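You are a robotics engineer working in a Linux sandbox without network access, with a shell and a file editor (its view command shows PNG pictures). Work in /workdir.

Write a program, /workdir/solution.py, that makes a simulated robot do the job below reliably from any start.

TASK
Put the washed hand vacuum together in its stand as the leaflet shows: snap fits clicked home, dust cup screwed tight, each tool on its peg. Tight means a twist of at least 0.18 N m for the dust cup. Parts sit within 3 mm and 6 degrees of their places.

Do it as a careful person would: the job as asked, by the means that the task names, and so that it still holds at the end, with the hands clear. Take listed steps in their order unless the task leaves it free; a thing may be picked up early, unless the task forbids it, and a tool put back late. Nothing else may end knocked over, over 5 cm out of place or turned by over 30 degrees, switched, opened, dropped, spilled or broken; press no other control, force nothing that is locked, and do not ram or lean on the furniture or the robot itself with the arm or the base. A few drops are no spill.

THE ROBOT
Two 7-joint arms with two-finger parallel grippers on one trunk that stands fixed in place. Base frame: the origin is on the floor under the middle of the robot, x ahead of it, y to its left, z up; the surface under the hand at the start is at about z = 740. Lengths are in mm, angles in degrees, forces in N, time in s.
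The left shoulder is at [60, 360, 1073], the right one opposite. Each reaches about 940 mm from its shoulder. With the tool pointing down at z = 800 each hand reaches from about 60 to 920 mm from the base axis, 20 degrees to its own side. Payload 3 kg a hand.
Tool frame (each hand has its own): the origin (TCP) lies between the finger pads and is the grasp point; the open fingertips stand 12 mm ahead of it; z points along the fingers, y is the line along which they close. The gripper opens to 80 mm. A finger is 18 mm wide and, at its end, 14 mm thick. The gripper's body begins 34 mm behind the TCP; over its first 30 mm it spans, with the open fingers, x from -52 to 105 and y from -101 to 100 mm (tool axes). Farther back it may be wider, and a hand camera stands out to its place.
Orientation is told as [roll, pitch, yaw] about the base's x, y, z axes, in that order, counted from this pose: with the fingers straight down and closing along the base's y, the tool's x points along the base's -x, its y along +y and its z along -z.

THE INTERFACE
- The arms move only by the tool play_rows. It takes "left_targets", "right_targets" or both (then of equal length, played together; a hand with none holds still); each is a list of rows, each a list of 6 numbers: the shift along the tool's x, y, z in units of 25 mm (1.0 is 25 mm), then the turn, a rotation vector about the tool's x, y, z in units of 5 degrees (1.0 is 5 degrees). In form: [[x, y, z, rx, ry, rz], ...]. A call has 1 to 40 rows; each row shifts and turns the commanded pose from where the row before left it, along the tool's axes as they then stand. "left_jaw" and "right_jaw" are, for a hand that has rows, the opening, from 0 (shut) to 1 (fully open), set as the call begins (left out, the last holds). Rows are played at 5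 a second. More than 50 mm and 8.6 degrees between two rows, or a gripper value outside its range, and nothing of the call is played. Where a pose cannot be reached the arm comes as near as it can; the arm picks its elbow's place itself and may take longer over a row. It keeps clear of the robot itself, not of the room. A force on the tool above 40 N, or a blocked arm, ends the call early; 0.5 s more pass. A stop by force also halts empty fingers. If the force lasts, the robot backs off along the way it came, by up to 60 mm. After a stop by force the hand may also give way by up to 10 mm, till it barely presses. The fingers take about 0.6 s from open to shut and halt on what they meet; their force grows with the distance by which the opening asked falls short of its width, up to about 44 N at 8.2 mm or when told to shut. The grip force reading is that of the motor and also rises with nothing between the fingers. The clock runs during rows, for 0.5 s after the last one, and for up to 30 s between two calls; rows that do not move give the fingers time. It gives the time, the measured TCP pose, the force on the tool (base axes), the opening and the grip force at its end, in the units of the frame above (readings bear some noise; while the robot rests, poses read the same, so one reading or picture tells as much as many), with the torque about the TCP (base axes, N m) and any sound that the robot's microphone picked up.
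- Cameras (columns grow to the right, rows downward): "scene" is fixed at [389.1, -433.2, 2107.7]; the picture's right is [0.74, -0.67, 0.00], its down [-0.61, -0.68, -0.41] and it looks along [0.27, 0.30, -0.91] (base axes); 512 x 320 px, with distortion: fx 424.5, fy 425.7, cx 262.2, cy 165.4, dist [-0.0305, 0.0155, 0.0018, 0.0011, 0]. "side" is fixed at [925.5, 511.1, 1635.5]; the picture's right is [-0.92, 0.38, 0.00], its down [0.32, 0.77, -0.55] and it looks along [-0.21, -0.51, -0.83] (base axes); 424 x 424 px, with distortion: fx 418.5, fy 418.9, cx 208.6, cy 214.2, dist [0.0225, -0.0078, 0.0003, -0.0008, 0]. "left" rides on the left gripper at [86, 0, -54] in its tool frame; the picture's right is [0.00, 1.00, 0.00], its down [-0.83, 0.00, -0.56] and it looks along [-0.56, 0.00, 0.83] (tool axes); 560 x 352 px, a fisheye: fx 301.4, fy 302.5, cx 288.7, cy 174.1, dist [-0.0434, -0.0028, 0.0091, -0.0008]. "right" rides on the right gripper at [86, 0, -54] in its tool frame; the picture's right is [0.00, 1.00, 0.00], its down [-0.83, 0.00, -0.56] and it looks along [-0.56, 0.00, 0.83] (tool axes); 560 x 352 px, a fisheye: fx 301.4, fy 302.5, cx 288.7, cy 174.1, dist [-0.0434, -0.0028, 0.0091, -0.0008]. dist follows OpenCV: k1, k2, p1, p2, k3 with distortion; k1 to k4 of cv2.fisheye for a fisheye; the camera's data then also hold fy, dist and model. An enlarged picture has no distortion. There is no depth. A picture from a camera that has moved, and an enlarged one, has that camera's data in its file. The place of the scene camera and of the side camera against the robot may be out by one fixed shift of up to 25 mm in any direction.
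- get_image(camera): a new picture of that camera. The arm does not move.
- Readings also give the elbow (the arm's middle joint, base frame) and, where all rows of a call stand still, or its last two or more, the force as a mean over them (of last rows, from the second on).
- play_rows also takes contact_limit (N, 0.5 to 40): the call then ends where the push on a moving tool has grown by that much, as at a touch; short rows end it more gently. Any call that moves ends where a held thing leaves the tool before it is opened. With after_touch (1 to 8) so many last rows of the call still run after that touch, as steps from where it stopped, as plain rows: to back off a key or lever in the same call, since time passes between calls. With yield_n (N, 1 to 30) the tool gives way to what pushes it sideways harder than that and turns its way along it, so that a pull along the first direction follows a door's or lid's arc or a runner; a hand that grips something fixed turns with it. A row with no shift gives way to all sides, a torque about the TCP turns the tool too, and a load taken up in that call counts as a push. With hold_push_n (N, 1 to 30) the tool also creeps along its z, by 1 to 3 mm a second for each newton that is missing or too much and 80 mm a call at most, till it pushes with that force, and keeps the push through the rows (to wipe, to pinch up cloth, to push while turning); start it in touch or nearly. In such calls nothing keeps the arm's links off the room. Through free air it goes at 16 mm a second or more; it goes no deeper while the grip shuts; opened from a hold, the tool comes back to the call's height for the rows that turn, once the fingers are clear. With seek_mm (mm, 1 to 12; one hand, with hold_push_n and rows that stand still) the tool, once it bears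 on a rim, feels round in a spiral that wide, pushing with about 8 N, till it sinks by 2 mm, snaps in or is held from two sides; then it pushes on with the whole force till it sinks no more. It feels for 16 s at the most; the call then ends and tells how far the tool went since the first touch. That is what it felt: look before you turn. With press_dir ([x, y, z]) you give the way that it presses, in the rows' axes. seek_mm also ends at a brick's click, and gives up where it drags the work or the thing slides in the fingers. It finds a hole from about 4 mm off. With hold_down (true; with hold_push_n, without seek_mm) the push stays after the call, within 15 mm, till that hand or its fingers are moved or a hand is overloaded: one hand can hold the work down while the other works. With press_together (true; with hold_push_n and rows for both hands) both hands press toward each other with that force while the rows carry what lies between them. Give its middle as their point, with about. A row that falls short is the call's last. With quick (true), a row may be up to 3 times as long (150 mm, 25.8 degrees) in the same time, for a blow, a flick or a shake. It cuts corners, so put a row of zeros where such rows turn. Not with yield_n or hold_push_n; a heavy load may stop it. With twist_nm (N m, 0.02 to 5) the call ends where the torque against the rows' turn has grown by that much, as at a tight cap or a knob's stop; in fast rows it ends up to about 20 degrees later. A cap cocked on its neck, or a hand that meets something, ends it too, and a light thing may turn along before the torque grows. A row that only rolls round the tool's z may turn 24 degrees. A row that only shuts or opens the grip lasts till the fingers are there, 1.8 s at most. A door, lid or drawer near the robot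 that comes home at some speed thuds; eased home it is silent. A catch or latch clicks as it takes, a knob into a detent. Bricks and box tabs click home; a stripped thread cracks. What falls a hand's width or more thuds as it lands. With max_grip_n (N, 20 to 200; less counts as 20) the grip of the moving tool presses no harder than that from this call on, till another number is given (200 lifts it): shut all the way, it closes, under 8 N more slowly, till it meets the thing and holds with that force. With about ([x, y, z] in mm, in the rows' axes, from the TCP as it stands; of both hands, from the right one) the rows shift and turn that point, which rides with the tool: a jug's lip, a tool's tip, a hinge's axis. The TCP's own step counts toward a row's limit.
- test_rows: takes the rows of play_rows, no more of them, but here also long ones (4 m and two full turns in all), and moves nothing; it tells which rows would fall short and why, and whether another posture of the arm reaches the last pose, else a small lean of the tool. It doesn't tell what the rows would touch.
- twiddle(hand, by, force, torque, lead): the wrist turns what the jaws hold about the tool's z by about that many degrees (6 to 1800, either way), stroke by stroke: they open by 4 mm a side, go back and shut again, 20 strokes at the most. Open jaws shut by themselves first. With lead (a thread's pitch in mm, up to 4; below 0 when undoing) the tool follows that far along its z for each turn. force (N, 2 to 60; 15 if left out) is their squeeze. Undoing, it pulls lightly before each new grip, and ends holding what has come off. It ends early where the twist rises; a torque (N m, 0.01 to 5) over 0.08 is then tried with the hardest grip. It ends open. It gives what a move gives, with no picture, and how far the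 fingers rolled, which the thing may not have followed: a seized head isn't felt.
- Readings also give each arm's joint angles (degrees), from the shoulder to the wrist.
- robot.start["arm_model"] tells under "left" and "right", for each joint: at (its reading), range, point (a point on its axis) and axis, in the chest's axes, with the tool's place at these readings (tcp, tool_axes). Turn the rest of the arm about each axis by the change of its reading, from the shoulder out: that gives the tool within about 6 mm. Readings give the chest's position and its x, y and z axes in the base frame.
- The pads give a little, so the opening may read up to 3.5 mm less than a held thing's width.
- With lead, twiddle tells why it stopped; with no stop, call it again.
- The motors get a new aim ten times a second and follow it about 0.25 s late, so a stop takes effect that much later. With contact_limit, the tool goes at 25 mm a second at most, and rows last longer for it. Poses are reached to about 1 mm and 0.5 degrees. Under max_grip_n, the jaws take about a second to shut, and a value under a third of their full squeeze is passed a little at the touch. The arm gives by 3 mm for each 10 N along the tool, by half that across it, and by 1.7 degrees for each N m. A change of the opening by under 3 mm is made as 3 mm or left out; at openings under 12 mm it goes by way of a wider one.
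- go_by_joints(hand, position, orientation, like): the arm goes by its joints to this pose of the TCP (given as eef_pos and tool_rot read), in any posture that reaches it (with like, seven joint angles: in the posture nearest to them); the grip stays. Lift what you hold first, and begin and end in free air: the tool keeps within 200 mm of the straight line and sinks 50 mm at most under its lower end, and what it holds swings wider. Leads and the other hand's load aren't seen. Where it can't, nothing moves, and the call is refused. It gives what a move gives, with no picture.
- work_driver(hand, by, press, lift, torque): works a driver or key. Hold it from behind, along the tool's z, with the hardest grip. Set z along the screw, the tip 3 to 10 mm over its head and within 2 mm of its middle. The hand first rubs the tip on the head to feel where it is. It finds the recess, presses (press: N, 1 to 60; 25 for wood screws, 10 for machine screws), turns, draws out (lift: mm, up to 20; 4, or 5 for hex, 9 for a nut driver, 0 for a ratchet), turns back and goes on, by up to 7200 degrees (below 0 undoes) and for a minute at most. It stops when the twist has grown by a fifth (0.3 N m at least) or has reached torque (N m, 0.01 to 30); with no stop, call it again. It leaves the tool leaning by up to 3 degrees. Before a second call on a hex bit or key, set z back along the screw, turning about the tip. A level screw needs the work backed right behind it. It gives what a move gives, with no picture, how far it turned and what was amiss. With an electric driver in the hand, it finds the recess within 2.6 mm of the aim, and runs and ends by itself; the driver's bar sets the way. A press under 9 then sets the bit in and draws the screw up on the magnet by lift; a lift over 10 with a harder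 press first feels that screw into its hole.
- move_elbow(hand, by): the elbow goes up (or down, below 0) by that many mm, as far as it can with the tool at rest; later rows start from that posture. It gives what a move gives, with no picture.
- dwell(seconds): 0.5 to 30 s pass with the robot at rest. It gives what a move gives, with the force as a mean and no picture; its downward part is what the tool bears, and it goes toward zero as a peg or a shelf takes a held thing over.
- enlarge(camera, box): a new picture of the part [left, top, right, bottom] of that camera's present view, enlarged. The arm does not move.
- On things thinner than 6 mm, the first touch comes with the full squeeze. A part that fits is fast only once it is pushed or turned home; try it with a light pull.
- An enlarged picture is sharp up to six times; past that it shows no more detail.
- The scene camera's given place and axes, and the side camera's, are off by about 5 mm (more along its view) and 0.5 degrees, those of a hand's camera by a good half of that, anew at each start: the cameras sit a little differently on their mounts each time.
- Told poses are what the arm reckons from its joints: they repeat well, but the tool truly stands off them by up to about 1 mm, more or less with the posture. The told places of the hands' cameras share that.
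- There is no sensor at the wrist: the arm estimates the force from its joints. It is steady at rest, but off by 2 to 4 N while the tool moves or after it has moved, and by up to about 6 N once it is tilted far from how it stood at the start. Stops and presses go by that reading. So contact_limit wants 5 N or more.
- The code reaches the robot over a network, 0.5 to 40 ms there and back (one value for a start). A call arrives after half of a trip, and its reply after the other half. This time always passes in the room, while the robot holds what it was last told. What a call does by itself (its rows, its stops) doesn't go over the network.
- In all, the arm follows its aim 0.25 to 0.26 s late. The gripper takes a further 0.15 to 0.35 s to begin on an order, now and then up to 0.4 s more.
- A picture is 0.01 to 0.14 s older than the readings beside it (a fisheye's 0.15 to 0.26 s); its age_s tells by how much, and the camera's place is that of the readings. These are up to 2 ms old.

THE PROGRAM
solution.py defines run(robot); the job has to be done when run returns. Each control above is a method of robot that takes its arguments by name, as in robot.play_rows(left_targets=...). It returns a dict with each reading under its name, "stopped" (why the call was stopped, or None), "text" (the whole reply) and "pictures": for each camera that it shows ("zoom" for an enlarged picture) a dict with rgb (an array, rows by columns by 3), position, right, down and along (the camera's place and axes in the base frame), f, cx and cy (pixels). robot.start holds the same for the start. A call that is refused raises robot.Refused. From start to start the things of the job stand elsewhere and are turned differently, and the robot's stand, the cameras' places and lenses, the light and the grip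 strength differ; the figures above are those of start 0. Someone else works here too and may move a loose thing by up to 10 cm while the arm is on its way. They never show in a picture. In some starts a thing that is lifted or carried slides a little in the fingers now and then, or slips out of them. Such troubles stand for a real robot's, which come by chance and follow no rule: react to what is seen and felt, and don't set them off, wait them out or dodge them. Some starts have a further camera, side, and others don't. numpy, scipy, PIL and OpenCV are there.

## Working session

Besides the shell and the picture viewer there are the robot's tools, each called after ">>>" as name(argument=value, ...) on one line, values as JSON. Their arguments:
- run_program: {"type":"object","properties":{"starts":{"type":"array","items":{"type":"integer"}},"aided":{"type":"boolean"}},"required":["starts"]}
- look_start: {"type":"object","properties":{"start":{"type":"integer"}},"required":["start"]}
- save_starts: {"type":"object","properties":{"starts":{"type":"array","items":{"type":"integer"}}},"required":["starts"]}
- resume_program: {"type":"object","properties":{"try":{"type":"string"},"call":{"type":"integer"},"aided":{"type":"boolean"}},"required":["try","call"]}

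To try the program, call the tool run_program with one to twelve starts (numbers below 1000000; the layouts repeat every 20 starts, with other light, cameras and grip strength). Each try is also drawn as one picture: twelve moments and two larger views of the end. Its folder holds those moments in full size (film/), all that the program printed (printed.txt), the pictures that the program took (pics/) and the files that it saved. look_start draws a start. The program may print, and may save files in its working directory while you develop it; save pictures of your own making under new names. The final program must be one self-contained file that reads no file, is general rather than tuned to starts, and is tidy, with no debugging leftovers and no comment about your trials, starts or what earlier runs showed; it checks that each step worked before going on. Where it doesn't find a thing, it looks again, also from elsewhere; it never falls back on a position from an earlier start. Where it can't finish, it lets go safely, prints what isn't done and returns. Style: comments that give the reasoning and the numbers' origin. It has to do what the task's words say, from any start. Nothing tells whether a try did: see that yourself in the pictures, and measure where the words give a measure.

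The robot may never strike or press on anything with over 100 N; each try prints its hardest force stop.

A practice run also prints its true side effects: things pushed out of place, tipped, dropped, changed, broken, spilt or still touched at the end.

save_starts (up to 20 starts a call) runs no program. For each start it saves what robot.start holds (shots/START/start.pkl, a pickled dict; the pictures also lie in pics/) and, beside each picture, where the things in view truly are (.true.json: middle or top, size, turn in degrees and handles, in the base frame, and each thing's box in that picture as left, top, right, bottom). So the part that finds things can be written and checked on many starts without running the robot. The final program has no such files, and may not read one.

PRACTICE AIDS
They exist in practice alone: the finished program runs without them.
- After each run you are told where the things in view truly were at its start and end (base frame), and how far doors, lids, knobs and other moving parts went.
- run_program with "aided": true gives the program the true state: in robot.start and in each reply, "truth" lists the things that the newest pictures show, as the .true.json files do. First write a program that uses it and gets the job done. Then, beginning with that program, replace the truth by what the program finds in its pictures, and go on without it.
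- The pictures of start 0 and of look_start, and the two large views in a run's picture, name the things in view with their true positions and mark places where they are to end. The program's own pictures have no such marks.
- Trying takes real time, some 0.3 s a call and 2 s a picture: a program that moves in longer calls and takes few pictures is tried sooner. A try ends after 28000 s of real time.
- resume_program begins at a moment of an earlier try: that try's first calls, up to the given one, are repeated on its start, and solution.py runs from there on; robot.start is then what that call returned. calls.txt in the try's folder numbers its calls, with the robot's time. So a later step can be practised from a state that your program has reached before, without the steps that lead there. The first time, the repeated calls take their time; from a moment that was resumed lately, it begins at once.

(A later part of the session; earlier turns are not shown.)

```bash
cd /workdir; cat src/80_job.py
```

```text
# ======================================================================================
# The job
# ======================================================================================

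# Tool poses (x, y outward, yaw) for looking over the table from above the leaflet and the finished
# vacuum. Each spot shows from several sides. The second round is for things that the first one misses.
SURVEYS = (((700, 450, -90), (720, 180, -90), (640, 100, 0), (720, 30, 90), (700, 250, 90), (580, 350, 0)),
           ((560, 540, 0), (760, 560, -45), (780, 300, -20), (770, 90, 30), (520, 20, 45), (500, 240, 0), (520, 420, 90)))
SURVEY_Z = 1020
PARKING = (420, 420, 1060)

TRIES = 7               # fresh starts that each part gets
CARRYING_HOP = 25       # mm: the hand stays under 0.1 m/s, so a part that it loses isn't flung across the table
GRIP = 30               # N: pads at this force carry about 40 N of push, more than any snap fit wants
PRESS = 32              # N: snap fits want up to 25, and the robot stops itself at 40
STIFFNESS = np.array([6.7, 6.7, 1.7])       # N per mm that the aim lies beyond a blocked tool
TIGHT = 0.45            # N m: the 0.18 asked for, with room for the reading's 0.1 of noise
# Where to aim next when a part lands on a rim: mm toward the camera, which is the less sure direction, and across.
# The steps are as wide as the narrowest chamfer.
SEARCH = 1.2 * np.array([(0, 0), (1, 0), (-1, 0), (0, 1), (0, -1), (2, 0), (-2, 0),
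                         (1.5, 1.5), (-1.5, 1.5), (1.5, -1.5), (-1.5, -1.5)])


class Job:
    def __init__(self, robot):
        self.link = Link(robot)
        self.arms = [Arm(self.link, side) for side in ("left", "right")]
        self.bench = Bench()
        self.planner = Planner(self.bench, self.arms)
        self.carrying = None        # the move that is under way
        self.tamped = set()         # the parts that have been pressed with the fingertips since they were put on
        self.tight = False

    # ---- getting about ----

    def travel(self, arm, goal, posture=None):
        if posture is None:
            (posture,), (cost,) = postures_for(arm.chain, goal[None], np.vstack([SEEDS, arm.joints]))
            if cost == np.inf:
                raise Trouble(f"out of the {arm.side} arm's reach")
        way, stops = self.planner.path(arm, goal, posture), []
        for a, b in zip(way, way[1:]):
            # The robot finds its own way within a hop, so the hops are kept short.
            hops = np.abs((b - a) / (30, 30, 30, 30, 45, 45, 70)).max()
            if arm.held:
                hops = max(hops, apart(*arm.chain.forward(np.array([a, b]))[0])[0] / CARRYING_HOP)
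            stops += list(np.linspace(a, b, math.ceil(hops) + 1)[1:])
        for joints in stops[:-1]:
            arm.hop(arm.chain.forward(joints[None])[0][0], joints)
        arm.hop(goal, posture)
        arm.play([Arm.STILL] * 3)       # a picture is a quarter of a second old

    def park(self, arm):
        goal = shift(np.array(PARKING) * (1, arm.outward, 1)) @ DOWN
        if apart(arm.T, goal)[0] > 20:
            self.travel(arm, goal)

    def give_way_to(self, arm):
        self.park(next(other for other in self.arms if other is not arm))

    def withdraw(self, arm):
        """Lifts the hand, wherever it is, till it is clear of everything."""
        balls = placed(arm.balls(), np.array([raised(arm.T, rise) for rise in Planner.RISES]))
        free = (self.bench.clearance(balls) > 12) & ((balls[..., 2] - balls[..., 3]).min(1) > OVERHEAD)
        if not free[0]:
            arm.step(0, 0, Planner.RISES[free.argmax() if free.any() else -1], contact_limit=2 * TOUCH)

    # ---- looking ----

    def survey(self):
        """Maps the table. Parts that are still where the map has them aren't searched for again."""
        bench, views = self.bench, []
        for poses in SURVEYS:
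            for arm in self.arms:
                self.give_way_to(arm)
                arm.jaws(80)        # open fingers hide the least
                for x, y, yaw in poses:
                    self.travel(arm, shift(x, y * arm.outward, SURVEY_Z) @ turn(Z, yaw * arm.outward) @ DOWN)
                    views.append(arm.look())
            if not bench.find_supports(views):
                continue
            bench.calibrate(views, (6, 4, 2.5, 1.5))
            bench.forget_moved(views)
            self.search(bench.missing(), views)
            if bench.begun and poses is SURVEYS[0]:
                if bench.due() in bench.missing():      # it may have got onto its seat, where no search of the table finds it
                    bench.things[bench.due()] = Thing(bench.due(), bench.seat(bench.due()))
                    self.secure(bench.due())
                self.search(self.check_seated(bench.suspects), views)
                bench.suspects.clear()
            if not bench.missing():
                return
        if "stand" not in bench.things:
            raise Trouble("the stand isn't to be seen")

    def search(self, names, views):
        """Finds these parts in the views. Doubtful finds get a close look, and the next best is tried if they fail it."""
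        bench = self.bench
        for _ in range(3):
            doubtful = bench.find_parts(names, views)
            bench.calibrate(views, (2.5, 1.5, 1))
            bench.settle()
            for thing in sorted((bench.things[name] for name in doubtful), key=lambda thing: thing.centre[1]):
                try:
                    # Chance edges can pass for a lying part from one side, but hardly from two.
                    for _ in range(1 if thing.axis[2] > 0.99 else 2):
                        self.look_closely(thing)
                except Trouble:
                    bench.refute(thing)
            names = [name for name in doubtful if name not in bench.things]
            if not names:
                return

    def go_and_see(self, thing, end_on=False):
        """Brings a hand to where its camera sees the thing well, and gives that arm."""
        arm, goal, posture = self.planner.viewpoint(thing, end_on)
        self.bench.used_eyes.append((thing.name, apply(goal, CAMERA)))
        self.give_way_to(arm)
        self.travel(arm, goal, posture)
        return arm

    def look_closely(self, thing):
        self.confirm(thing, self.go_and_see(thing).look(thing.skin))

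    def check_ends(self, name):
        """A round body fits its picture end for end, too. A close look onto one end tells which way it points."""
        thing = self.bench.things[name]
        ways = [copy.copy(thing), thing.end_for_end()]
        view = self.go_and_see(thing, end_on=True).look(np.concatenate([way.skin for way in ways]))
        shares = [refit(way, [view], resting_slack(way, 1), self.bench.others(thing)) for way in ways]
        thing.T = ways[np.argmax(shares)].T
        self.confirm(thing, view)
        if name == "filter" and wrong_end(thing, view, self.bench.others(thing)):
            thing.T = thing.end_for_end().T

    def check_seated(self, names):
        """Looks whether these parts are still in their places. Gives those that are gone from there."""
        bench = self.bench
        names = [name for name in bench.seated if name in names]
        for name in names:
            bench.seated.remove(name)
            self.secure(name)
            if name not in bench.seated:
                print(f"The {name} isn't in its place any more.")
        return [name for name in names if name not in bench.things]

    def confirm(self, thing, view):
        """Makes sure that a close view shows a resting thing about where the map has it, and puts the map right."""
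        bench, seen = self.bench, copy.copy(thing)
        share = refit(seen, [view], resting_slack(thing, 1), bench.others(thing))
        if thing.name not in bench.seated:      # nothing else can have taken the place of a seated part
            share *= plausible(seen, view, bench.others(thing))
        if share < SEEN[thing.name]:
            bench.refute(thing)
            raise Trouble(f"the {thing.name} isn't where it was")
        thing.T = seen.T

    def sight_load(self, arm, view):
        """Finds how the part lies in the fingers: it can slide down between the pads and swivel on them."""
        load, axes, pads = arm.load, arm.T[:3, :3], apply(arm.T, PAD * Z)
        starts = [raised(load.T, -slide) for slide in (3, 6, 9, 12)]
        starts += [raised(about(turn(axes[:, 1], swivel), pads) @ load.T, -slide)
                   for swivel in (-20, -10, 10, 20) for slide in (0, 3, 9)]
        share = refit(load, [view], (1, 0.3, 1, 0.5, 2.5, 0.5), self.bench.others(load), axes, starts)
        if load.name in SOFT:       # a light pinch hardly shuts when it loses its part, so the colour has to bear it out too
            share *= plausible(load, view, self.bench.others(load))
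        if share < SEEN[load.name]:
            if arm.opening < arm.least_opening or arm.reading("grip_force") < 0.25:      # nothing is between the pads
                arm.held = None
            raise Trouble(f"the {load.name} isn't in the fingers as it should be")
        arm.grip = inverse(arm.T) @ load.T

    def sight_seat(self, name, view, load=()):
        """Finds what the part goes onto, if the view shows it."""
        bench = self.bench
        receiver = bench.things[PARTS[name].onto]
        before, others = receiver.T, [*bench.others(receiver), *load]
        if len(visible_edges(receiver, view, others)) < 40:
            return
        share = refit(receiver, [view], (1, 1, 0.3, 0.01, 0.01, 0.01 if receiver.shape.round else 0.2), others)
        moved = apply(receiver.T @ inverse(before), bench.seat(name)[:3, 3]) - bench.seat(name)[:3, 3]
        if share < SEEN[receiver.name] or np.linalg.norm(moved) > 8:
            receiver.T = before
            bench.refute(receiver)
            raise Trouble(f"the {receiver.name} isn't where it was")
        for other in ["stand", *bench.seated]:
            if bench.things[other] is not receiver:
                bench.things[other].T = shift(moved) @ bench.things[other].T

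    def mouth(self, name):
        """Points round the top of what the part goes onto."""
        seat = self.bench.seat(name)
        return apply(seat, np.array(list(itertools.product((-26, 26), (-26, 26), (PARTS[name].travel, PARTS[name].travel - 20)))))

    # ---- taking and leaving ----

    def come_down(self, arm, thing, grasp, station, opening, rises=None):
        """Brings the open hand down over a part, aiming by two pictures on the way."""
        thing.T = station.part
        arm.jaws(opening)
        self.travel(arm, raised(thing.T @ grasp.T, station.rise), station.posture)
        views = []
        for rise in rises or (station.rise, 32):
            arm.reach(raised(thing.T @ grasp.T, rise), contact_limit=TOUCH)
            views.append(arm.look(thing.skin))
            self.confirm(thing, views[-1])
        refit(thing, views, resting_slack(thing, 1), self.bench.others(thing))

    def pinch_lightly(self, arm, width, least, most):
        """Grips a soft part with a force between these two, so that it stays about round.

        The jaws miss the opening asked by up to 1 mm and push with 5.4 N for each mm, and they make no
        small changes. So they open and shut again until the force is right.
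        """
        ask = width - 0.4
        for tries in range(25):
            arm.jaws(ask, max_grip_n=200)
            force, dent = arm.reading("grip_force"), width - arm.opening
            if force <= least:
                ask -= 0.2 + 0.3 * max(-dent, 0)
            elif force >= most or dent > 1.5 + tries / 5:
                ask += np.clip((force - (least + most) / 2) / 8, 0.2, 0.5)
            else:
                return
            arm.jaws(width + 5)
        raise Trouble("the jaws find no light grip")

    def take(self, move):
        name, arm, grasp, thing = move.name, move.arm, move.grasp, self.bench.things[move.name]
        self.give_way_to(arm)
        self.come_down(arm, thing, grasp, move.source, grasp.width + 10)
        self.planner.failed.append(grasp)       # till the part is let go as planned
        arm.reach(thing.T @ grasp.T, pace=5, contact_limit=TOUCH)
        least, most = grasp.width - 4.5, grasp.width + 4.5
        if grasp.width == RING_WALL:
            least, most = 1, RING_WALL + 0.6        # wider than that is a tray's 5 mm rim
            arm.step(0, 0, -2.7)                    # down to what the ring lies on
            arm.jaws(0, max_grip_n=20)
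        elif name == "ring":
            self.pinch_lightly(arm, grasp.width, 0.35, 1.5)
        elif name == "foam":
            self.pinch_lightly(arm, grasp.width - 1.5, 0.6, 2.8)
        else:
            arm.jaws(0, max_grip_n=GRIP)
        if not least < arm.opening < most:
            raise Trouble(f"the fingers closed to {arm.opening:.0f} mm on the {name}")
        arm.held, arm.grip, arm.least_opening = name, inverse(grasp.T), max(arm.opening - 4, 1)
        self.carrying = move._replace(source=move.source._replace(part=thing.T))
        self.bench.picked_up(name)
        self.tamped.discard(name)
        if name == "cup":
            self.tight, self.bench.screwed = False, 0.0
        arm.reach(raised(thing.T @ grasp.T, 14), pace=2)
        arm.reach(raised(thing.T @ grasp.T, move.source.rise))
        self.sight_load(arm, arm.look(arm.load.skin))
        if apply(arm.grip, thing.shape.edge_at)[:, 2].min() > 8 and grasp.width != RING_WALL:
            raise Trouble(f"the {name} has slid to the last 4 mm of the pads")

    def let_go(self, arm, rise):
        load = Thing(arm.held, arm.load.T)
        arm.jaws(self.carrying.grasp.width + 7)
        self.bench.things[load.name], arm.held, self.carrying = load, None, None
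        arm.reach(raised(arm.aim, rise), contact_limit=2 * TOUCH)

    def put_down(self, arm, station):
        """Leaves the held part on a free place."""
        def tool(rise):
            return raised(station.part, rise) @ inverse(arm.grip)

        name = arm.held
        self.travel(arm, tool(station.rise), station.posture)
        try:
            self.sight_load(arm, arm.look(arm.load.skin))
        except Trouble:     # if it is still there, it is set down by feel and not dropped
            if not arm.held:
                raise
        if not arm.line(tool(25), contact_limit=TOUCH):
            arm.line(tool(-0.5), pace=2, contact_limit=TOUCH)
        self.let_go(arm, station.rise)
        self.bench.things[name].T = station.part

    def latched(self, name):
        """Whether all snap fits up to this part have been heard to click, and none to pop open since."""
        due = sum(PARTS[other].snaps for other in {name, *self.bench.seated})
        return self.link.sounds.count("snap") - self.link.sounds.count("pop") >= due

    def press(self, arm, name, idle, force, depth):
        """Pushes straight down, up to that force, by `depth` at most or till the awaited click; then eases off."""
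< truncated lines 289-292 >
...oved[2] > depth or awaited and self.latched(name):
                break
            # Under load the arm also gives sideways; that would tip the work, so it is steered back.
            if arm.step(*0.7 * (load / STIFFNESS - moved)[:2], -min(2.5, (force - load[2]) / STIFFNESS[2])):
                break
        arm.line(raised(aim, arm.T[2, 3] - aim[2, 3]))

    def insert(self, arm, station):
        """Lowers the held part into its place and presses it home."""
        name = arm.held
        part = PARTS[name]

        def tool(rise, aside=(0, 0)):
            seat = self.bench.seat(name)
            return shift(*aside, rise) @ pose(station.part[:3, :3], seat[:3, 3]) @ inverse(arm.grip)

        def look():
            view = arm.look(np.concatenate([arm.load.skin, self.mouth(name)]))
            self.sight_load(arm, view)
            self.sight_seat(name, view, [arm.load])

        def lower(rise, aside):
            """Goes down to that height over the seat, or till the part bears on something. Gives the height reached."""
            for _ in range(3):
                stopped = arm.line(tool(rise, aside), pace=1.5, contact_limit=TOUCH)
                if not stopped or "left the tool" not in stopped:
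                    break
            if name in SOFT and rise > 0:       # these slide in the fingers before the arm feels a rim
                self.sight_load(arm, arm.look(arm.load.skin))
            return arm.load.T[2, 3] - self.bench.seat(name)[2, 3]

        end = RING_DROP if name == "ring" else 0
        self.travel(arm, tool(end + station.rise), station.posture)
        # A hand that leans far has the seat under its camera's chin; it stands back for the first look.
        back = -50 * arm.T[:2, 2] * (arm.T[2, 0] > 0.5)
        arm.reach(tool(end + station.rise, back))
        look()
        arm.reach(tool(end + station.rise))
        toward = unit((apply(arm.T, CAMERA) - arm.load.centre) * (1, 1, 0))
        for aside in SEARCH @ np.array([toward, np.cross(Z, toward)])[:, :2]:
            arm.reach(tool(part.travel + 6), contact_limit=TOUCH)
            look()
            arm.reach(tool(part.travel + 3, aside), contact_limit=TOUCH)
            idle = arm.force
            gap = lower(max(part.snug - 6, end), aside)
            if gap < part.snug - 3:
                break
            arm.step(0, 0, part.travel + 5 - gap, pace=3)
        else:
            raise Trouble(f"the {name} doesn't go in")
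        # From here the part is guided. If it binds, the hand gives way to it; drawn out, it would take the others along.
        for _ in range(3):
            if gap > end + 2:
                self.ease(arm, idle)
                gap = lower(end - 0.5, (arm.aim[:2, 3] - tool(0)[:2, 3]))
        if part.snaps and not self.latched(name):
            self.press(arm, name, idle, PRESS, gap + 6)
        self.let_go(arm, station.rise)

    def tamp(self, name):
        """Presses a part home with the fingertips. Those for the ring and the foam straddle what these are on."""
        thing, opening = self.bench.things[name], dict(ring=42, foam=27).get(name, 0)
        grasp = Grasp(0, shift(0, 0, thing.shape.height) @ DOWN @ shift(0, 0, -12), opening)
        upright = raised(self.bench.seat(name), max(thing.centre[2] - thing.shape.middle[2] - self.bench.seat(name)[2, 3], 0))
        choices = self.planner.stations(name, Planner.alike(name, upright), grasp, opening, 28, skip=(name, PARTS[name].onto))
        if not choices:
            raise Trouble(f"no hand can press on the {name}")
        arm, station = min(choices.items(), key=lambda item: item[1].cost)
        self.give_way_to(arm)
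        arm.jaws(opening, max_grip_n=200)
        self.travel(arm, raised(station.part @ grasp.T, station.rise), station.posture)
        arm.reach(raised(station.part @ grasp.T, 8), contact_limit=TOUCH)
        idle, home = arm.force, self.bench.seat(name)[2, 3] + thing.shape.height + 12
        arm.step(0, 0, home - 1 - arm.T[2, 3], pace=1.5, contact_limit=TOUCH)
        hard = PARTS[name].snaps or name not in SOFT and not self.latched(name)
        self.press(arm, name, idle, PRESS + 3 if hard else TOUCH, arm.T[2, 3] - home + 3)
        arm.reach(raised(arm.aim, station.rise))
        arm.jaws(40)
        self.tamped.add(name)
        return arm

    def sight_on_seat(self, arm, name):
        """Looks for a part at its seat and where it may have stuck on the way. Gives the pose seen, or None."""
        bench, part = self.bench, PARTS[name]
        seat, others = bench.seat(name), bench.others(bench.things[name])
        view = arm.look(np.concatenate([Thing(name, seat).skin, Thing(name, raised(seat, part.snug)).skin, self.mouth(name)]))
        guesses, poses = [], [raised(seat, rise) for rise in np.linspace(0, part.snug, part.snug // 10 + 1)]
        if name == "ring" and name in bench.lost:       # it may have fallen so that it hangs askew over the neck's edge
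            poses += [seat @ turn(Z, degrees) @ shift(8, 0, 6) @ turn(Y, 35) for degrees in range(0, 360, 30)]
        for T in poses:
            guess = Thing(name, T)
            share = refit(guess, [view], (0.3, 0.3, 1.5, 1.5, 1.5, 0.01 if guess.shape.round else 2), others,
                          starts=[raised(T, rise) for rise in (3, 6, 9)])
            guesses.append((share * plausible(guess, view, others) - 0.05 * (T is not poses[0]), guess.T))
        share, T = max(guesses, key=lambda guess: guess[0])
        return T if share > SEEN[name] else None

    def sits_home(self, name, T):
        """The task allows 3 mm and 6 degrees.

        A part that is right down is held centred and upright by what it is on, closer than a picture
        could tell. So it is the height that counts, and for a flat nozzle the heading.
        """
        off = inverse(self.bench.seat(name)) @ T
        return (math.hypot(*off[:2, 3]) < 4 and angle(off[:3, 2], Z) < 8 and abs(off[2, 3]) < 2.5
                and (SHAPES[name].round or abs(heading(off[:3, 0])) < 5))

    def secure(self, name, arm=None):
        """Checks a part that should be on its seat, and presses it home if need be.

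        The first look is from where the given hand stands. Nothing is concluded against the part
        without a second look from elsewhere. The map gets the pose that the pictures show, or none.
        """
        bench, thing, home = self.bench, self.bench.things[name], False
        for tamps in range(3):
            shown = None
            for second in (False, True):
                T = self.sight_on_seat(arm if arm and not second else self.go_and_see(thing), name)
                shown = shown if T is None else T
                if T is not None and self.sits_home(name, T):
                    break
            if shown is None:
                break
            thing.T = shown
            # A tamp is harder than any snap fit wants, so after one the picture is proof enough.
            home = self.sits_home(name, shown) and (self.latched(name) or not PARTS[name].snaps or name in self.tamped)
            if home or tamps == 2:
                break
            arm = self.tamp(name)
        # A part that has clicked home or is screwed tight is never taken up again: the whole vacuum would come along.
        if not home and (self.latched(name) if PARTS[name].snaps else name == "cup" and self.tight):
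            print(f"The {name} is fast, though the pictures don't show it in its place.")
            thing.T, home = bench.seat(name), True
        if home:
            thing.T = pose(bench.seat(name)[:3, :3], (*thing.centre[:2], bench.seat(name)[2, 3]))
            bench.seated.append(name)
        elif shown is None:
            del bench.things[name]

    def shove(self, name):
        """Slides a part that no fingers can get round into the open, and finds it anew."""
        arm, station, way = self.planner.shove(name)
        self.give_way_to(arm)
        arm.jaws(0)
        self.travel(arm, raised(station.part @ DOWN, station.rise), station.posture)
        arm.reach(station.part @ DOWN, pace=5, contact_limit=TOUCH)
        self.bench.lost[name] = self.bench.things.pop(name).centre + way
        arm.step(way, pace=4, contact_limit=TOUCH)
        arm.step(-4 * unit(way))
        self.withdraw(arm)
        self.survey()

    def install(self, name):
        """Brings a part home. That may take several moves: a neighbour set aside, a second grip."""
        bench = self.bench
        for _ in range(7):
            if name not in bench.things:
                raise Trouble(f"the {name} isn't to be seen")
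            if name not in SOFT and (name == "filter" or name in bench.lost or bench.things[name].axis[2] < 0.9):
                self.check_ends(name)
            if name == "ring" and name in bench.lost:
                self.look_closely(bench.things[name])
            move = self.planner.first_move(name)
            if move:
                self.take(move)
                (self.insert if move.to_seat else self.put_down)(move.arm, move.target)
                self.planner.failed.pop()
                if move.to_seat:
                    self.secure(name, move.arm)
                elif move.name == "ring":       # it has dropped onto its boss, perhaps askew
                    boss = bench.things["boss"]
                    bench.things[name].T, bench.lost[name] = raised(boss.T, BOSS_SEAT), boss.centre
            else:
                self.shove(name)
            if name in bench.seated:
                return
        raise Trouble(f"the {name} won't go home")

    # ---- the dust cup's thread ----

    def ease(self, arm, idle):
        """Moves a gripping hand sideways till it hardly pushes on the work."""
        load = (arm.force - idle) * (1, 1, 0)
        if np.linalg.norm(load) > 2.5:
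            arm.step(load / STIFFNESS)

    def screw_cup(self):
        """One hand holds the motor, which would turn along in the stand; the other turns the cup."""
        bench = self.bench
        (holder, hold, holding), (turner, twist, turning) = self.planner.screwing()
        motor, cup = bench.things["motor"], bench.things["cup"]
        self.park(turner)
        self.come_down(holder, motor, hold, holding, hold.width + 12, (24, 0))      # from higher up, the cup hides it
        holder.reach(motor.T @ hold.T, pace=5, contact_limit=TOUCH)
        holder_idle = holder.force
        holder.jaws(0, max_grip_n=20)       # slips at about 0.65 N m, so the thread can't be stripped
        if abs(holder.opening - hold.width) > 3.5:
            raise Trouble("the hand missed the motor")
        self.ease(holder, holder_idle)
        self.come_down(turner, cup, twist, turning, twist.width + 8)
        start = cup.T @ twist.T

        def torques():
            return np.array([turner.reading("torque")[2], -holder.reading("torque")[2]])

        def roll(degrees, **limits):
            before = turner.aim
            stopped = turner.line(before @ turn(Z, degrees) @ shift(0, 0, CUP_THREAD * degrees / 360), turn_pace=3, **limits)
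            bench.screwed += apart(before, turner.aim)[1]
            return stopped

        while not self.tight:
            if bench.screwed > 720:
                raise Trouble("the cup's thread doesn't take")
            turner.reach(start, pace=5, turn_pace=8, contact_limit=TOUCH if turner.T[2, 3] > start[2, 3] + 5 else None)
            idle, slack = turner.force, torques()
            turner.jaws(0, max_grip_n=GRIP)
            if abs(turner.opening - twist.width) > 3.5:
                raise Trouble("the hand missed the cup")
            self.ease(turner, idle)
            turner.step(0, 0, -3)        # 5 N, so that the thread catches
            for _ in range(2):
                stopped = roll(STROKE / 2, twist_nm=0.3)
                self.ease(turner, idle)
                # The twist grows by 0.13 N m a degree once the cup is down on the ring.
                for _ in range(8 if stopped or np.mean(torques() - slack) > 0.2 else 0):
                    if np.mean(torques() - slack) > TIGHT:
                        self.tight = True
                        break
                    roll(1.5)
                if self.tight:
                    break
            turner.jaws(twist.width + 8)
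            turner.aim = turner.T
        cup.T = bench.seat("cup")
        turner.reach(raised(turner.aim, turning.rise), contact_limit=2 * TOUCH)
        self.park(turner)
        holder.jaws(hold.width + 12)
        holder.reach(raised(holder.aim, holding.rise), contact_limit=2 * TOUCH)
        if not self.latched("cup"):       # a sideways push has unlatched the motor
            self.tamp("cup")

    # ---- the whole ----

    def recover(self):
        """Frees both hands after trouble, the upper one first."""
        move = self.carrying
        if move:
            self.bench.lost[move.name] = move.arm.T[:3, 3]
        for arm in sorted(self.arms, key=lambda arm: -arm.T[2, 3]):
            try:
                # A held part goes back where it came from, unless it is so far on that it would pull the others off.
                if arm.held and apart(arm.load.T, self.bench.seat(arm.held))[0] > PARTS[arm.held].snug - 3:
                    self.withdraw(arm)
                    self.put_down(arm, move.source)
                    del self.bench.lost[move.name]
            except Exception as trouble:
                print(trouble)
            try:
                arm.held = None
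                arm.jaws(min(arm.opening + 10, 80))
                self.withdraw(arm)
                self.park(arm)
            except Trouble as trouble:
                print(trouble)
        self.carrying = None

    def undone(self):
        return [f"the {name} isn't in its place" for name in PARTS if name not in self.bench.seated] \
            + ["the cup isn't screwed tight"] * (not self.tight)

    def work(self):
        self.survey()
        for name in self.bench.wanted:
            if name not in self.bench.seated:
                self.install(name)
            if name == "cup" and not self.tight:
                self.screw_cup()
        self.check_seated(["cone", *PEG_X])
        for arm in self.arms:
            self.park(arm)
        if self.bench.due():
            raise Trouble("something has come off again")


def run(robot):
    job, setbacks = Job(robot), Counter()
    while True:
        try:
            job.work()
            break
        except Exception as trouble:        # whatever it was, the hands must not be left in the work
            print(trouble)
            job.recover()
        name = job.bench.due()
        setbacks[name] += 1
        if setbacks[name] == TRIES:
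            if name not in PEG_X:
                break
            job.bench.wanted.remove(name)       # the other tools don't depend on this one
    print("Not done: " + "; ".join(job.undone()) if job.undone() else "The vacuum is put together.")
```

```bash
cd /workdir; cat ev.sh; grep -n "" runs/068_start3018/log.txt | grep -v "F " | tail -120 | cut -c1-200 | head -100; wc -l runs/068_start3018/log.txt
```

```text
#!/bin/bash
# ev.sh RUN [from-line] [to-line] : events, fits (best of consecutive), map errors
python - "$@" <<'P'
import sys,re,numpy as np
a=int(sys.argv[2]) if len(sys.argv)>2 else 0; b=int(sys.argv[3]) if len(sys.argv)>3 else 10**9
out=[]
for n,l in enumerate(open(f'runs/{sys.argv[1]}/log.txt'),1):
    if not a<=n<=b: continue
    l=l.rstrip()
    m=re.match(r'   fit (\d+) (\w+) share (\S+) at (\[.*?\]) tilt (\S+)(?:.*truth (\[.*?\]) (\d+) err (\[.*?\]))?',l)
    if m:
        e=np.linalg.norm(eval(m[8])) if m[8] else -1
        out.append(f"  f{m[1]} {m[2][:4]} {m[3]} e{e:.0f}"+(f" @{[round(x) for x in eval(m[4])]}/{float(m[5]):.0f} T{[round(x) for x in eval(m[6])] if m[6] else ''}/{m[7]}".replace(', ',',') if (e>4 or m[7] and abs(float(m[5])-int(m[7]))>6) and float(m[3])>.33 else ''))
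        if len(out)>1 and out[-2].startswith('  f') and len(out[-2])<200: out[-2:]=[out[-2]+';'+out[-1][1:]]
    elif l.startswith('   map'):
        m=re.match(r'   map (\w+) (\[.*?\]) (\d+) (\[.*?\])',l)
        if m and np.linalg.norm(eval(m[4]))>4: out.append(l)
    elif l[:2] in('>>','!!','##') or 'REFUSED' in l:
        if not re.match('>> (search|recover|check_seated|press)',l): out.append(f'{n} '+re.sub(r' cpu \d+','',l)[:130].replace(', ',','))
print('\n'.join(out))
P
1011:   fit 125 motor share 0.21 at [721.1, 63.2, 858.6] tilt 0.8 moved [0.0, 0.0, -0.4] 0.8 deg | truth [416.0, 313.0, 24.0] 90 err [305.1, -249.8, 834.6]
1012:   fit 126 motor share 0.14 at [721.1, 63.1, 870.2] tilt 0.7 moved [0.0, -0.1, 1.2] 0.7 deg | truth [416.0, 313.0, 24.0] 90 err [305.1, -249.9, 846.2]
1013:>> check_seated cpu 239
1014:>> search cpu 239
1059:>> search cpu 248
1060:   map stand [724.5, -31.8, 763.0] 0 [0.5, 0.2, 0.0]
1061:   map first tray [726.5, -341.6, 745.0] 0
1062:   map second tray [710.7, 249.8, 745.0] 0
1063:   map leaflet [957.4, -29.5, 869.2] 60
1064:   map crevice [581.5, -231.5, 782.3] 0 [-0.5, -0.5, 0.3]
1065:   map brush [672.1, -420.0, 772.2] 0 [0.1, 0.0, 0.2]
1066:   map mattress [635.6, -328.4, 775.6] 0 [0.6, -0.4, 0.6]
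1067:   map tube [720.1, -249.7, 796.5] 0 [0.1, 0.3, 0.5]
1068:   map cone [813.2, -416.1, 765.6] 0 [0.2, -0.1, 0.6]
1069:   map boss [700.9, 205.4, 753.8] 0
1070:   map battery [721.1, 63.1, 794.0] 0 [1.1, 0.1, -0.0]
1071:   map ring [721.0, 63.1, 875.5] 0 [306.0, -231.9, 851.5]
1072:   map filter [721.0, 63.1, 908.0] 0 [306.0, -200.9, 884.0]
1073:   map foam [721.0, 63.1, 906.0] 0 [306.0, -194.9, 882.0]
1074:   map strainer [721.0, 63.1, 910.5] 0 [306.0, -194.9, 887.5]
1075:   map cup [721.0, 63.2, 914.0] 0 [306.0, -192.8, 890.0]
1076:>> install motor cpu 261
1077:!! TROUBLE in install the motor isn't to be seen
1078:>> recover cpu 261
1084:>> survey cpu 261
1123:>> search cpu 269
1127:   fit 127 motor share 0.04 at [530.3, -574.9, 764.7] tilt 90.2 moved [-0.6, 0.1, 0.0] 0.7 deg | truth [416.0, 313.0, 24.0] 90 err [114.3, -887.9, 740.7]
1130:   fit 128 motor share 0.01 at [531.1, -574.7, 764.7] tilt 90.6 moved [0.2, 0.3, -0.0] 0.6 deg | truth [416.0, 313.0, 24.0] 90 err [115.1, -887.7, 740.7]
1136:   fit 129 motor share 0.05 at [529.8, -579.3, 764.9] tilt 90.4 moved [-1.1, -4.3, 0.3] 0.4 deg | truth [416.0, 313.0, 24.0] 90 err [113.8, -892.3, 740.9]
1137:>> secure motor cpu 287
1146:   fit 130 motor share 0.20 at [721.0, 63.1, 858.8] tilt 1.4 moved [-0.0, -0.1, -0.2] 1.4 deg | truth [416.0, 313.0, 24.0] 90 err [305.0, -249.9, 834.8]
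1147:   fit 131 motor share 0.12 at [721.1, 63.2, 868.4] tilt 0.6 moved [0.0, 0.0, -0.6] 0.6 deg | truth [416.0, 313.0, 24.0] 90 err [305.1, -249.8, 844.4]
1152:   fit 132 motor share 0.18 at [721.1, 63.1, 859.5] tilt 1.3 moved [0.1, 0.0, 0.5] 1.2 deg | truth [416.0, 313.0, 24.0] 90 err [305.1, -249.9, 835.5]
1153:   fit 133 motor share 0.16 at [720.9, 63.2, 866.5] tilt 0.3 moved [-0.2, 0.0, -2.5] 0.4 deg | truth [416.0, 313.0, 24.0] 90 err [304.9, -249.8, 842.5]
1154:>> check_seated cpu 290
1155:>> search cpu 290
1194:>> search cpu 299
1195:   map stand [724.5, -31.8, 763.0] 0 [0.5, 0.2, 0.0]
1196:   map first tray [726.3, -341.5, 745.0] 0
1197:   map second tray [711.4, 249.3, 745.0] 0
1198:   map leaflet [957.1, -29.5, 869.2] 60
1199:   map crevice [581.5, -231.5, 782.3] 0 [-0.5, -0.5, 0.3]
1200:   map brush [672.0, -420.0, 772.4] 0 [0.0, -0.0, 0.4]
1201:   map mattress [635.4, -328.4, 775.6] 0 [0.4, -0.4, 0.6]
1202:   map tube [719.9, -249.8, 796.6] 0 [-0.1, 0.2, 0.6]
1203:   map cone [812.9, -416.0, 765.7] 0 [-0.1, -0.0, 0.7]
1204:   map boss [700.9, 205.4, 753.8] 0
1205:   map battery [721.1, 63.1, 794.0] 0 [1.1, 0.1, -0.0]
1206:   map ring [721.0, 63.1, 875.5] 0 [306.0, -231.9, 851.5]
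1207:   map filter [721.0, 63.1, 908.0] 0 [306.0, -200.9, 884.0]
1208:   map foam [721.0, 63.1, 906.0] 0 [306.0, -194.9, 882.0]
1209:   map strainer [721.0, 63.1, 910.5] 0 [306.0, -194.9, 887.5]
1210:   map cup [721.0, 63.2, 914.0] 0 [306.0, -192.8, 890.0]
1211:>> install motor cpu 311
1212:!! TROUBLE in install the motor isn't to be seen
1213:>> recover cpu 311
1219:>> survey cpu 311
1257:>> search cpu 319
1260:   fit 134 motor share 0.13 at [530.2, -585.2, 765.1] tilt 89.2 moved [-0.8, -10.1, 0.4] 1.7 deg | truth [416.0, 313.0, 24.0] 90 err [114.2, -898.2, 741.1]
1263:   fit 135 motor share 0.03 at [529.3, -574.8, 764.6] tilt 90.4 moved [-1.7, 0.3, -0.1] 0.2 deg | truth [416.0, 313.0, 24.0] 90 err [113.3, -887.8, 740.6]
1266:   fit 136 motor share 0.21 at [526.4, -571.3, 764.7] tilt 79.3 moved [-4.6, 3.8, 0.1] 10.9 deg | truth [416.0, 313.0, 24.0] 90 err [110.4, -884.3, 740.7]
1267:>> secure motor cpu 337
1275:   fit 137 motor share 0.21 at [721.2, 63.0, 859.7] tilt 2.0 moved [0.1, -0.1, 0.7] 2.0 deg | truth [416.0, 313.0, 24.0] 90 err [305.2, -250.0, 835.7]
1276:   fit 138 motor share 0.13 at [721.2, 63.3, 867.1] tilt 1.0 moved [0.1, 0.1, -1.9] 1.0 deg | truth [416.0, 313.0, 24.0] 90 err [305.2, -249.7, 843.1]
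1280:   fit 139 motor share 0.17 at [721.1, 63.0, 858.8] tilt 1.9 moved [0.1, -0.1, -0.2] 1.9 deg | truth [416.0, 313.0, 24.0] 90 err [305.1, -250.0, 834.8]
1281:   fit 140 motor share 0.12 at [721.0, 63.2, 868.8] tilt 0.6 moved [-0.0, 0.0, -0.2] 0.6 deg | truth [416.0, 313.0, 24.0] 90 err [305.0, -249.8, 844.8]
1282:>> check_seated cpu 340
1283:>> search cpu 340
1324:>> search cpu 349
1325:   map stand [724.5, -31.8, 763.0] 0 [0.5, 0.2, 0.0]
1326:   map first tray [726.3, -341.5, 745.0] 0
1327:   map second tray [711.1, 249.2, 745.0] 0
1328:   map leaflet [957.2, -29.6, 869.2] 60
1329:   map crevice [581.6, -231.4, 782.4] 0 [-0.4, -0.4, 0.4]
1330:   map brush [672.2, -420.0, 772.2] 1 [0.2, 0.0, 0.2]
1331:   map mattress [635.4, -328.4, 775.6] 0 [0.4, -0.4, 0.6]
1332:   map tube [720.0, -249.8, 796.5] 0 [0.0, 0.2, 0.5]
1333:   map cone [813.0, -416.1, 765.5] 1 [0.0, -0.1, 0.5]
1334:   map boss [700.9, 205.4, 753.8] 0
1335:   map battery [721.1, 63.1, 794.0] 0 [1.1, 0.1, -0.0]
1336:   map ring [721.0, 63.1, 875.5] 0 [306.0, -231.9, 851.5]
1337:   map filter [721.0, 63.1, 908.0] 0 [306.0, -200.9, 884.0]
1338:   map foam [721.0, 63.1, 906.0] 0 [306.0, -194.9, 882.0]
1339:   map strainer [721.0, 63.1, 910.5] 0 [306.0, -194.9, 887.5]
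1340:   map cup [721.0, 63.2, 914.0] 0 [306.0, -192.8, 890.0]
1341:>> install motor cpu 361
1342:!! TROUBLE in install the motor isn't to be seen
1343:>> recover cpu 361
1349:>> survey cpu 361
1387:>> search cpu 370
1391:   fit 141 motor share 0.02 at [530.7, -575.5, 764.7] tilt 90.3 moved [-0.2, 0.0, 0.0] 0.2 deg | truth [416.0, 313.0, 24.0] 90 err [114.7, -888.5, 740.7]
1396:   fit 142 motor share 0.23 at [532.7, -578.4, 764.9] tilt 90.4 moved [1.8, -2.9, 0.3] 1.6 deg | truth [416.0, 313.0, 24.0] 90 err [116.7, -891.4, 740.9]
1402:   fit 143 motor share 0.03 at [531.0, -575.4, 764.6] tilt 90.5 moved [0.1, 0.1, 0.0] 0.5 deg | truth [416.0, 313.0, 24.0] 90 err [115.0, -888.4, 740.6]
1403:>> secure motor cpu 388
1413:   fit 144 motor share 0.20 at [721.0, 63.0, 858.5] tilt 1.1 moved [-0.1, -0.1, -0.5] 1.1 deg | truth [416.0, 313.0, 24.0] 90 err [305.0, -250.0, 834.5]
1414:   fit 145 motor share 0.16 at [721.1, 63.1, 867.6] tilt 0.4 moved [0.1, -0.1, -1.4] 0.4 deg | truth [416.0, 313.0, 24.0] 90 err [305.1, -249.9, 843.6]
1420:   fit 146 motor share 0.25 at [721.1, 63.2, 859.0] tilt 1.5 moved [0.0, 0.0, 0.0] 1.5 deg | truth [416.0, 313.0, 24.0] 90 err [305.1, -249.8, 835.0]
1421:   fit 147 motor share 0.16 at [720.9, 63.2, 867.7] tilt 0.6 moved [-0.1, 0.1, -1.3] 0.6 deg | truth [416.0, 313.0, 24.0] 90 err [304.9, -249.8, 843.7]
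1422:>> check_seated cpu 391
1423:>> search cpu 391
1487 runs/068_start3018/log.txt
```

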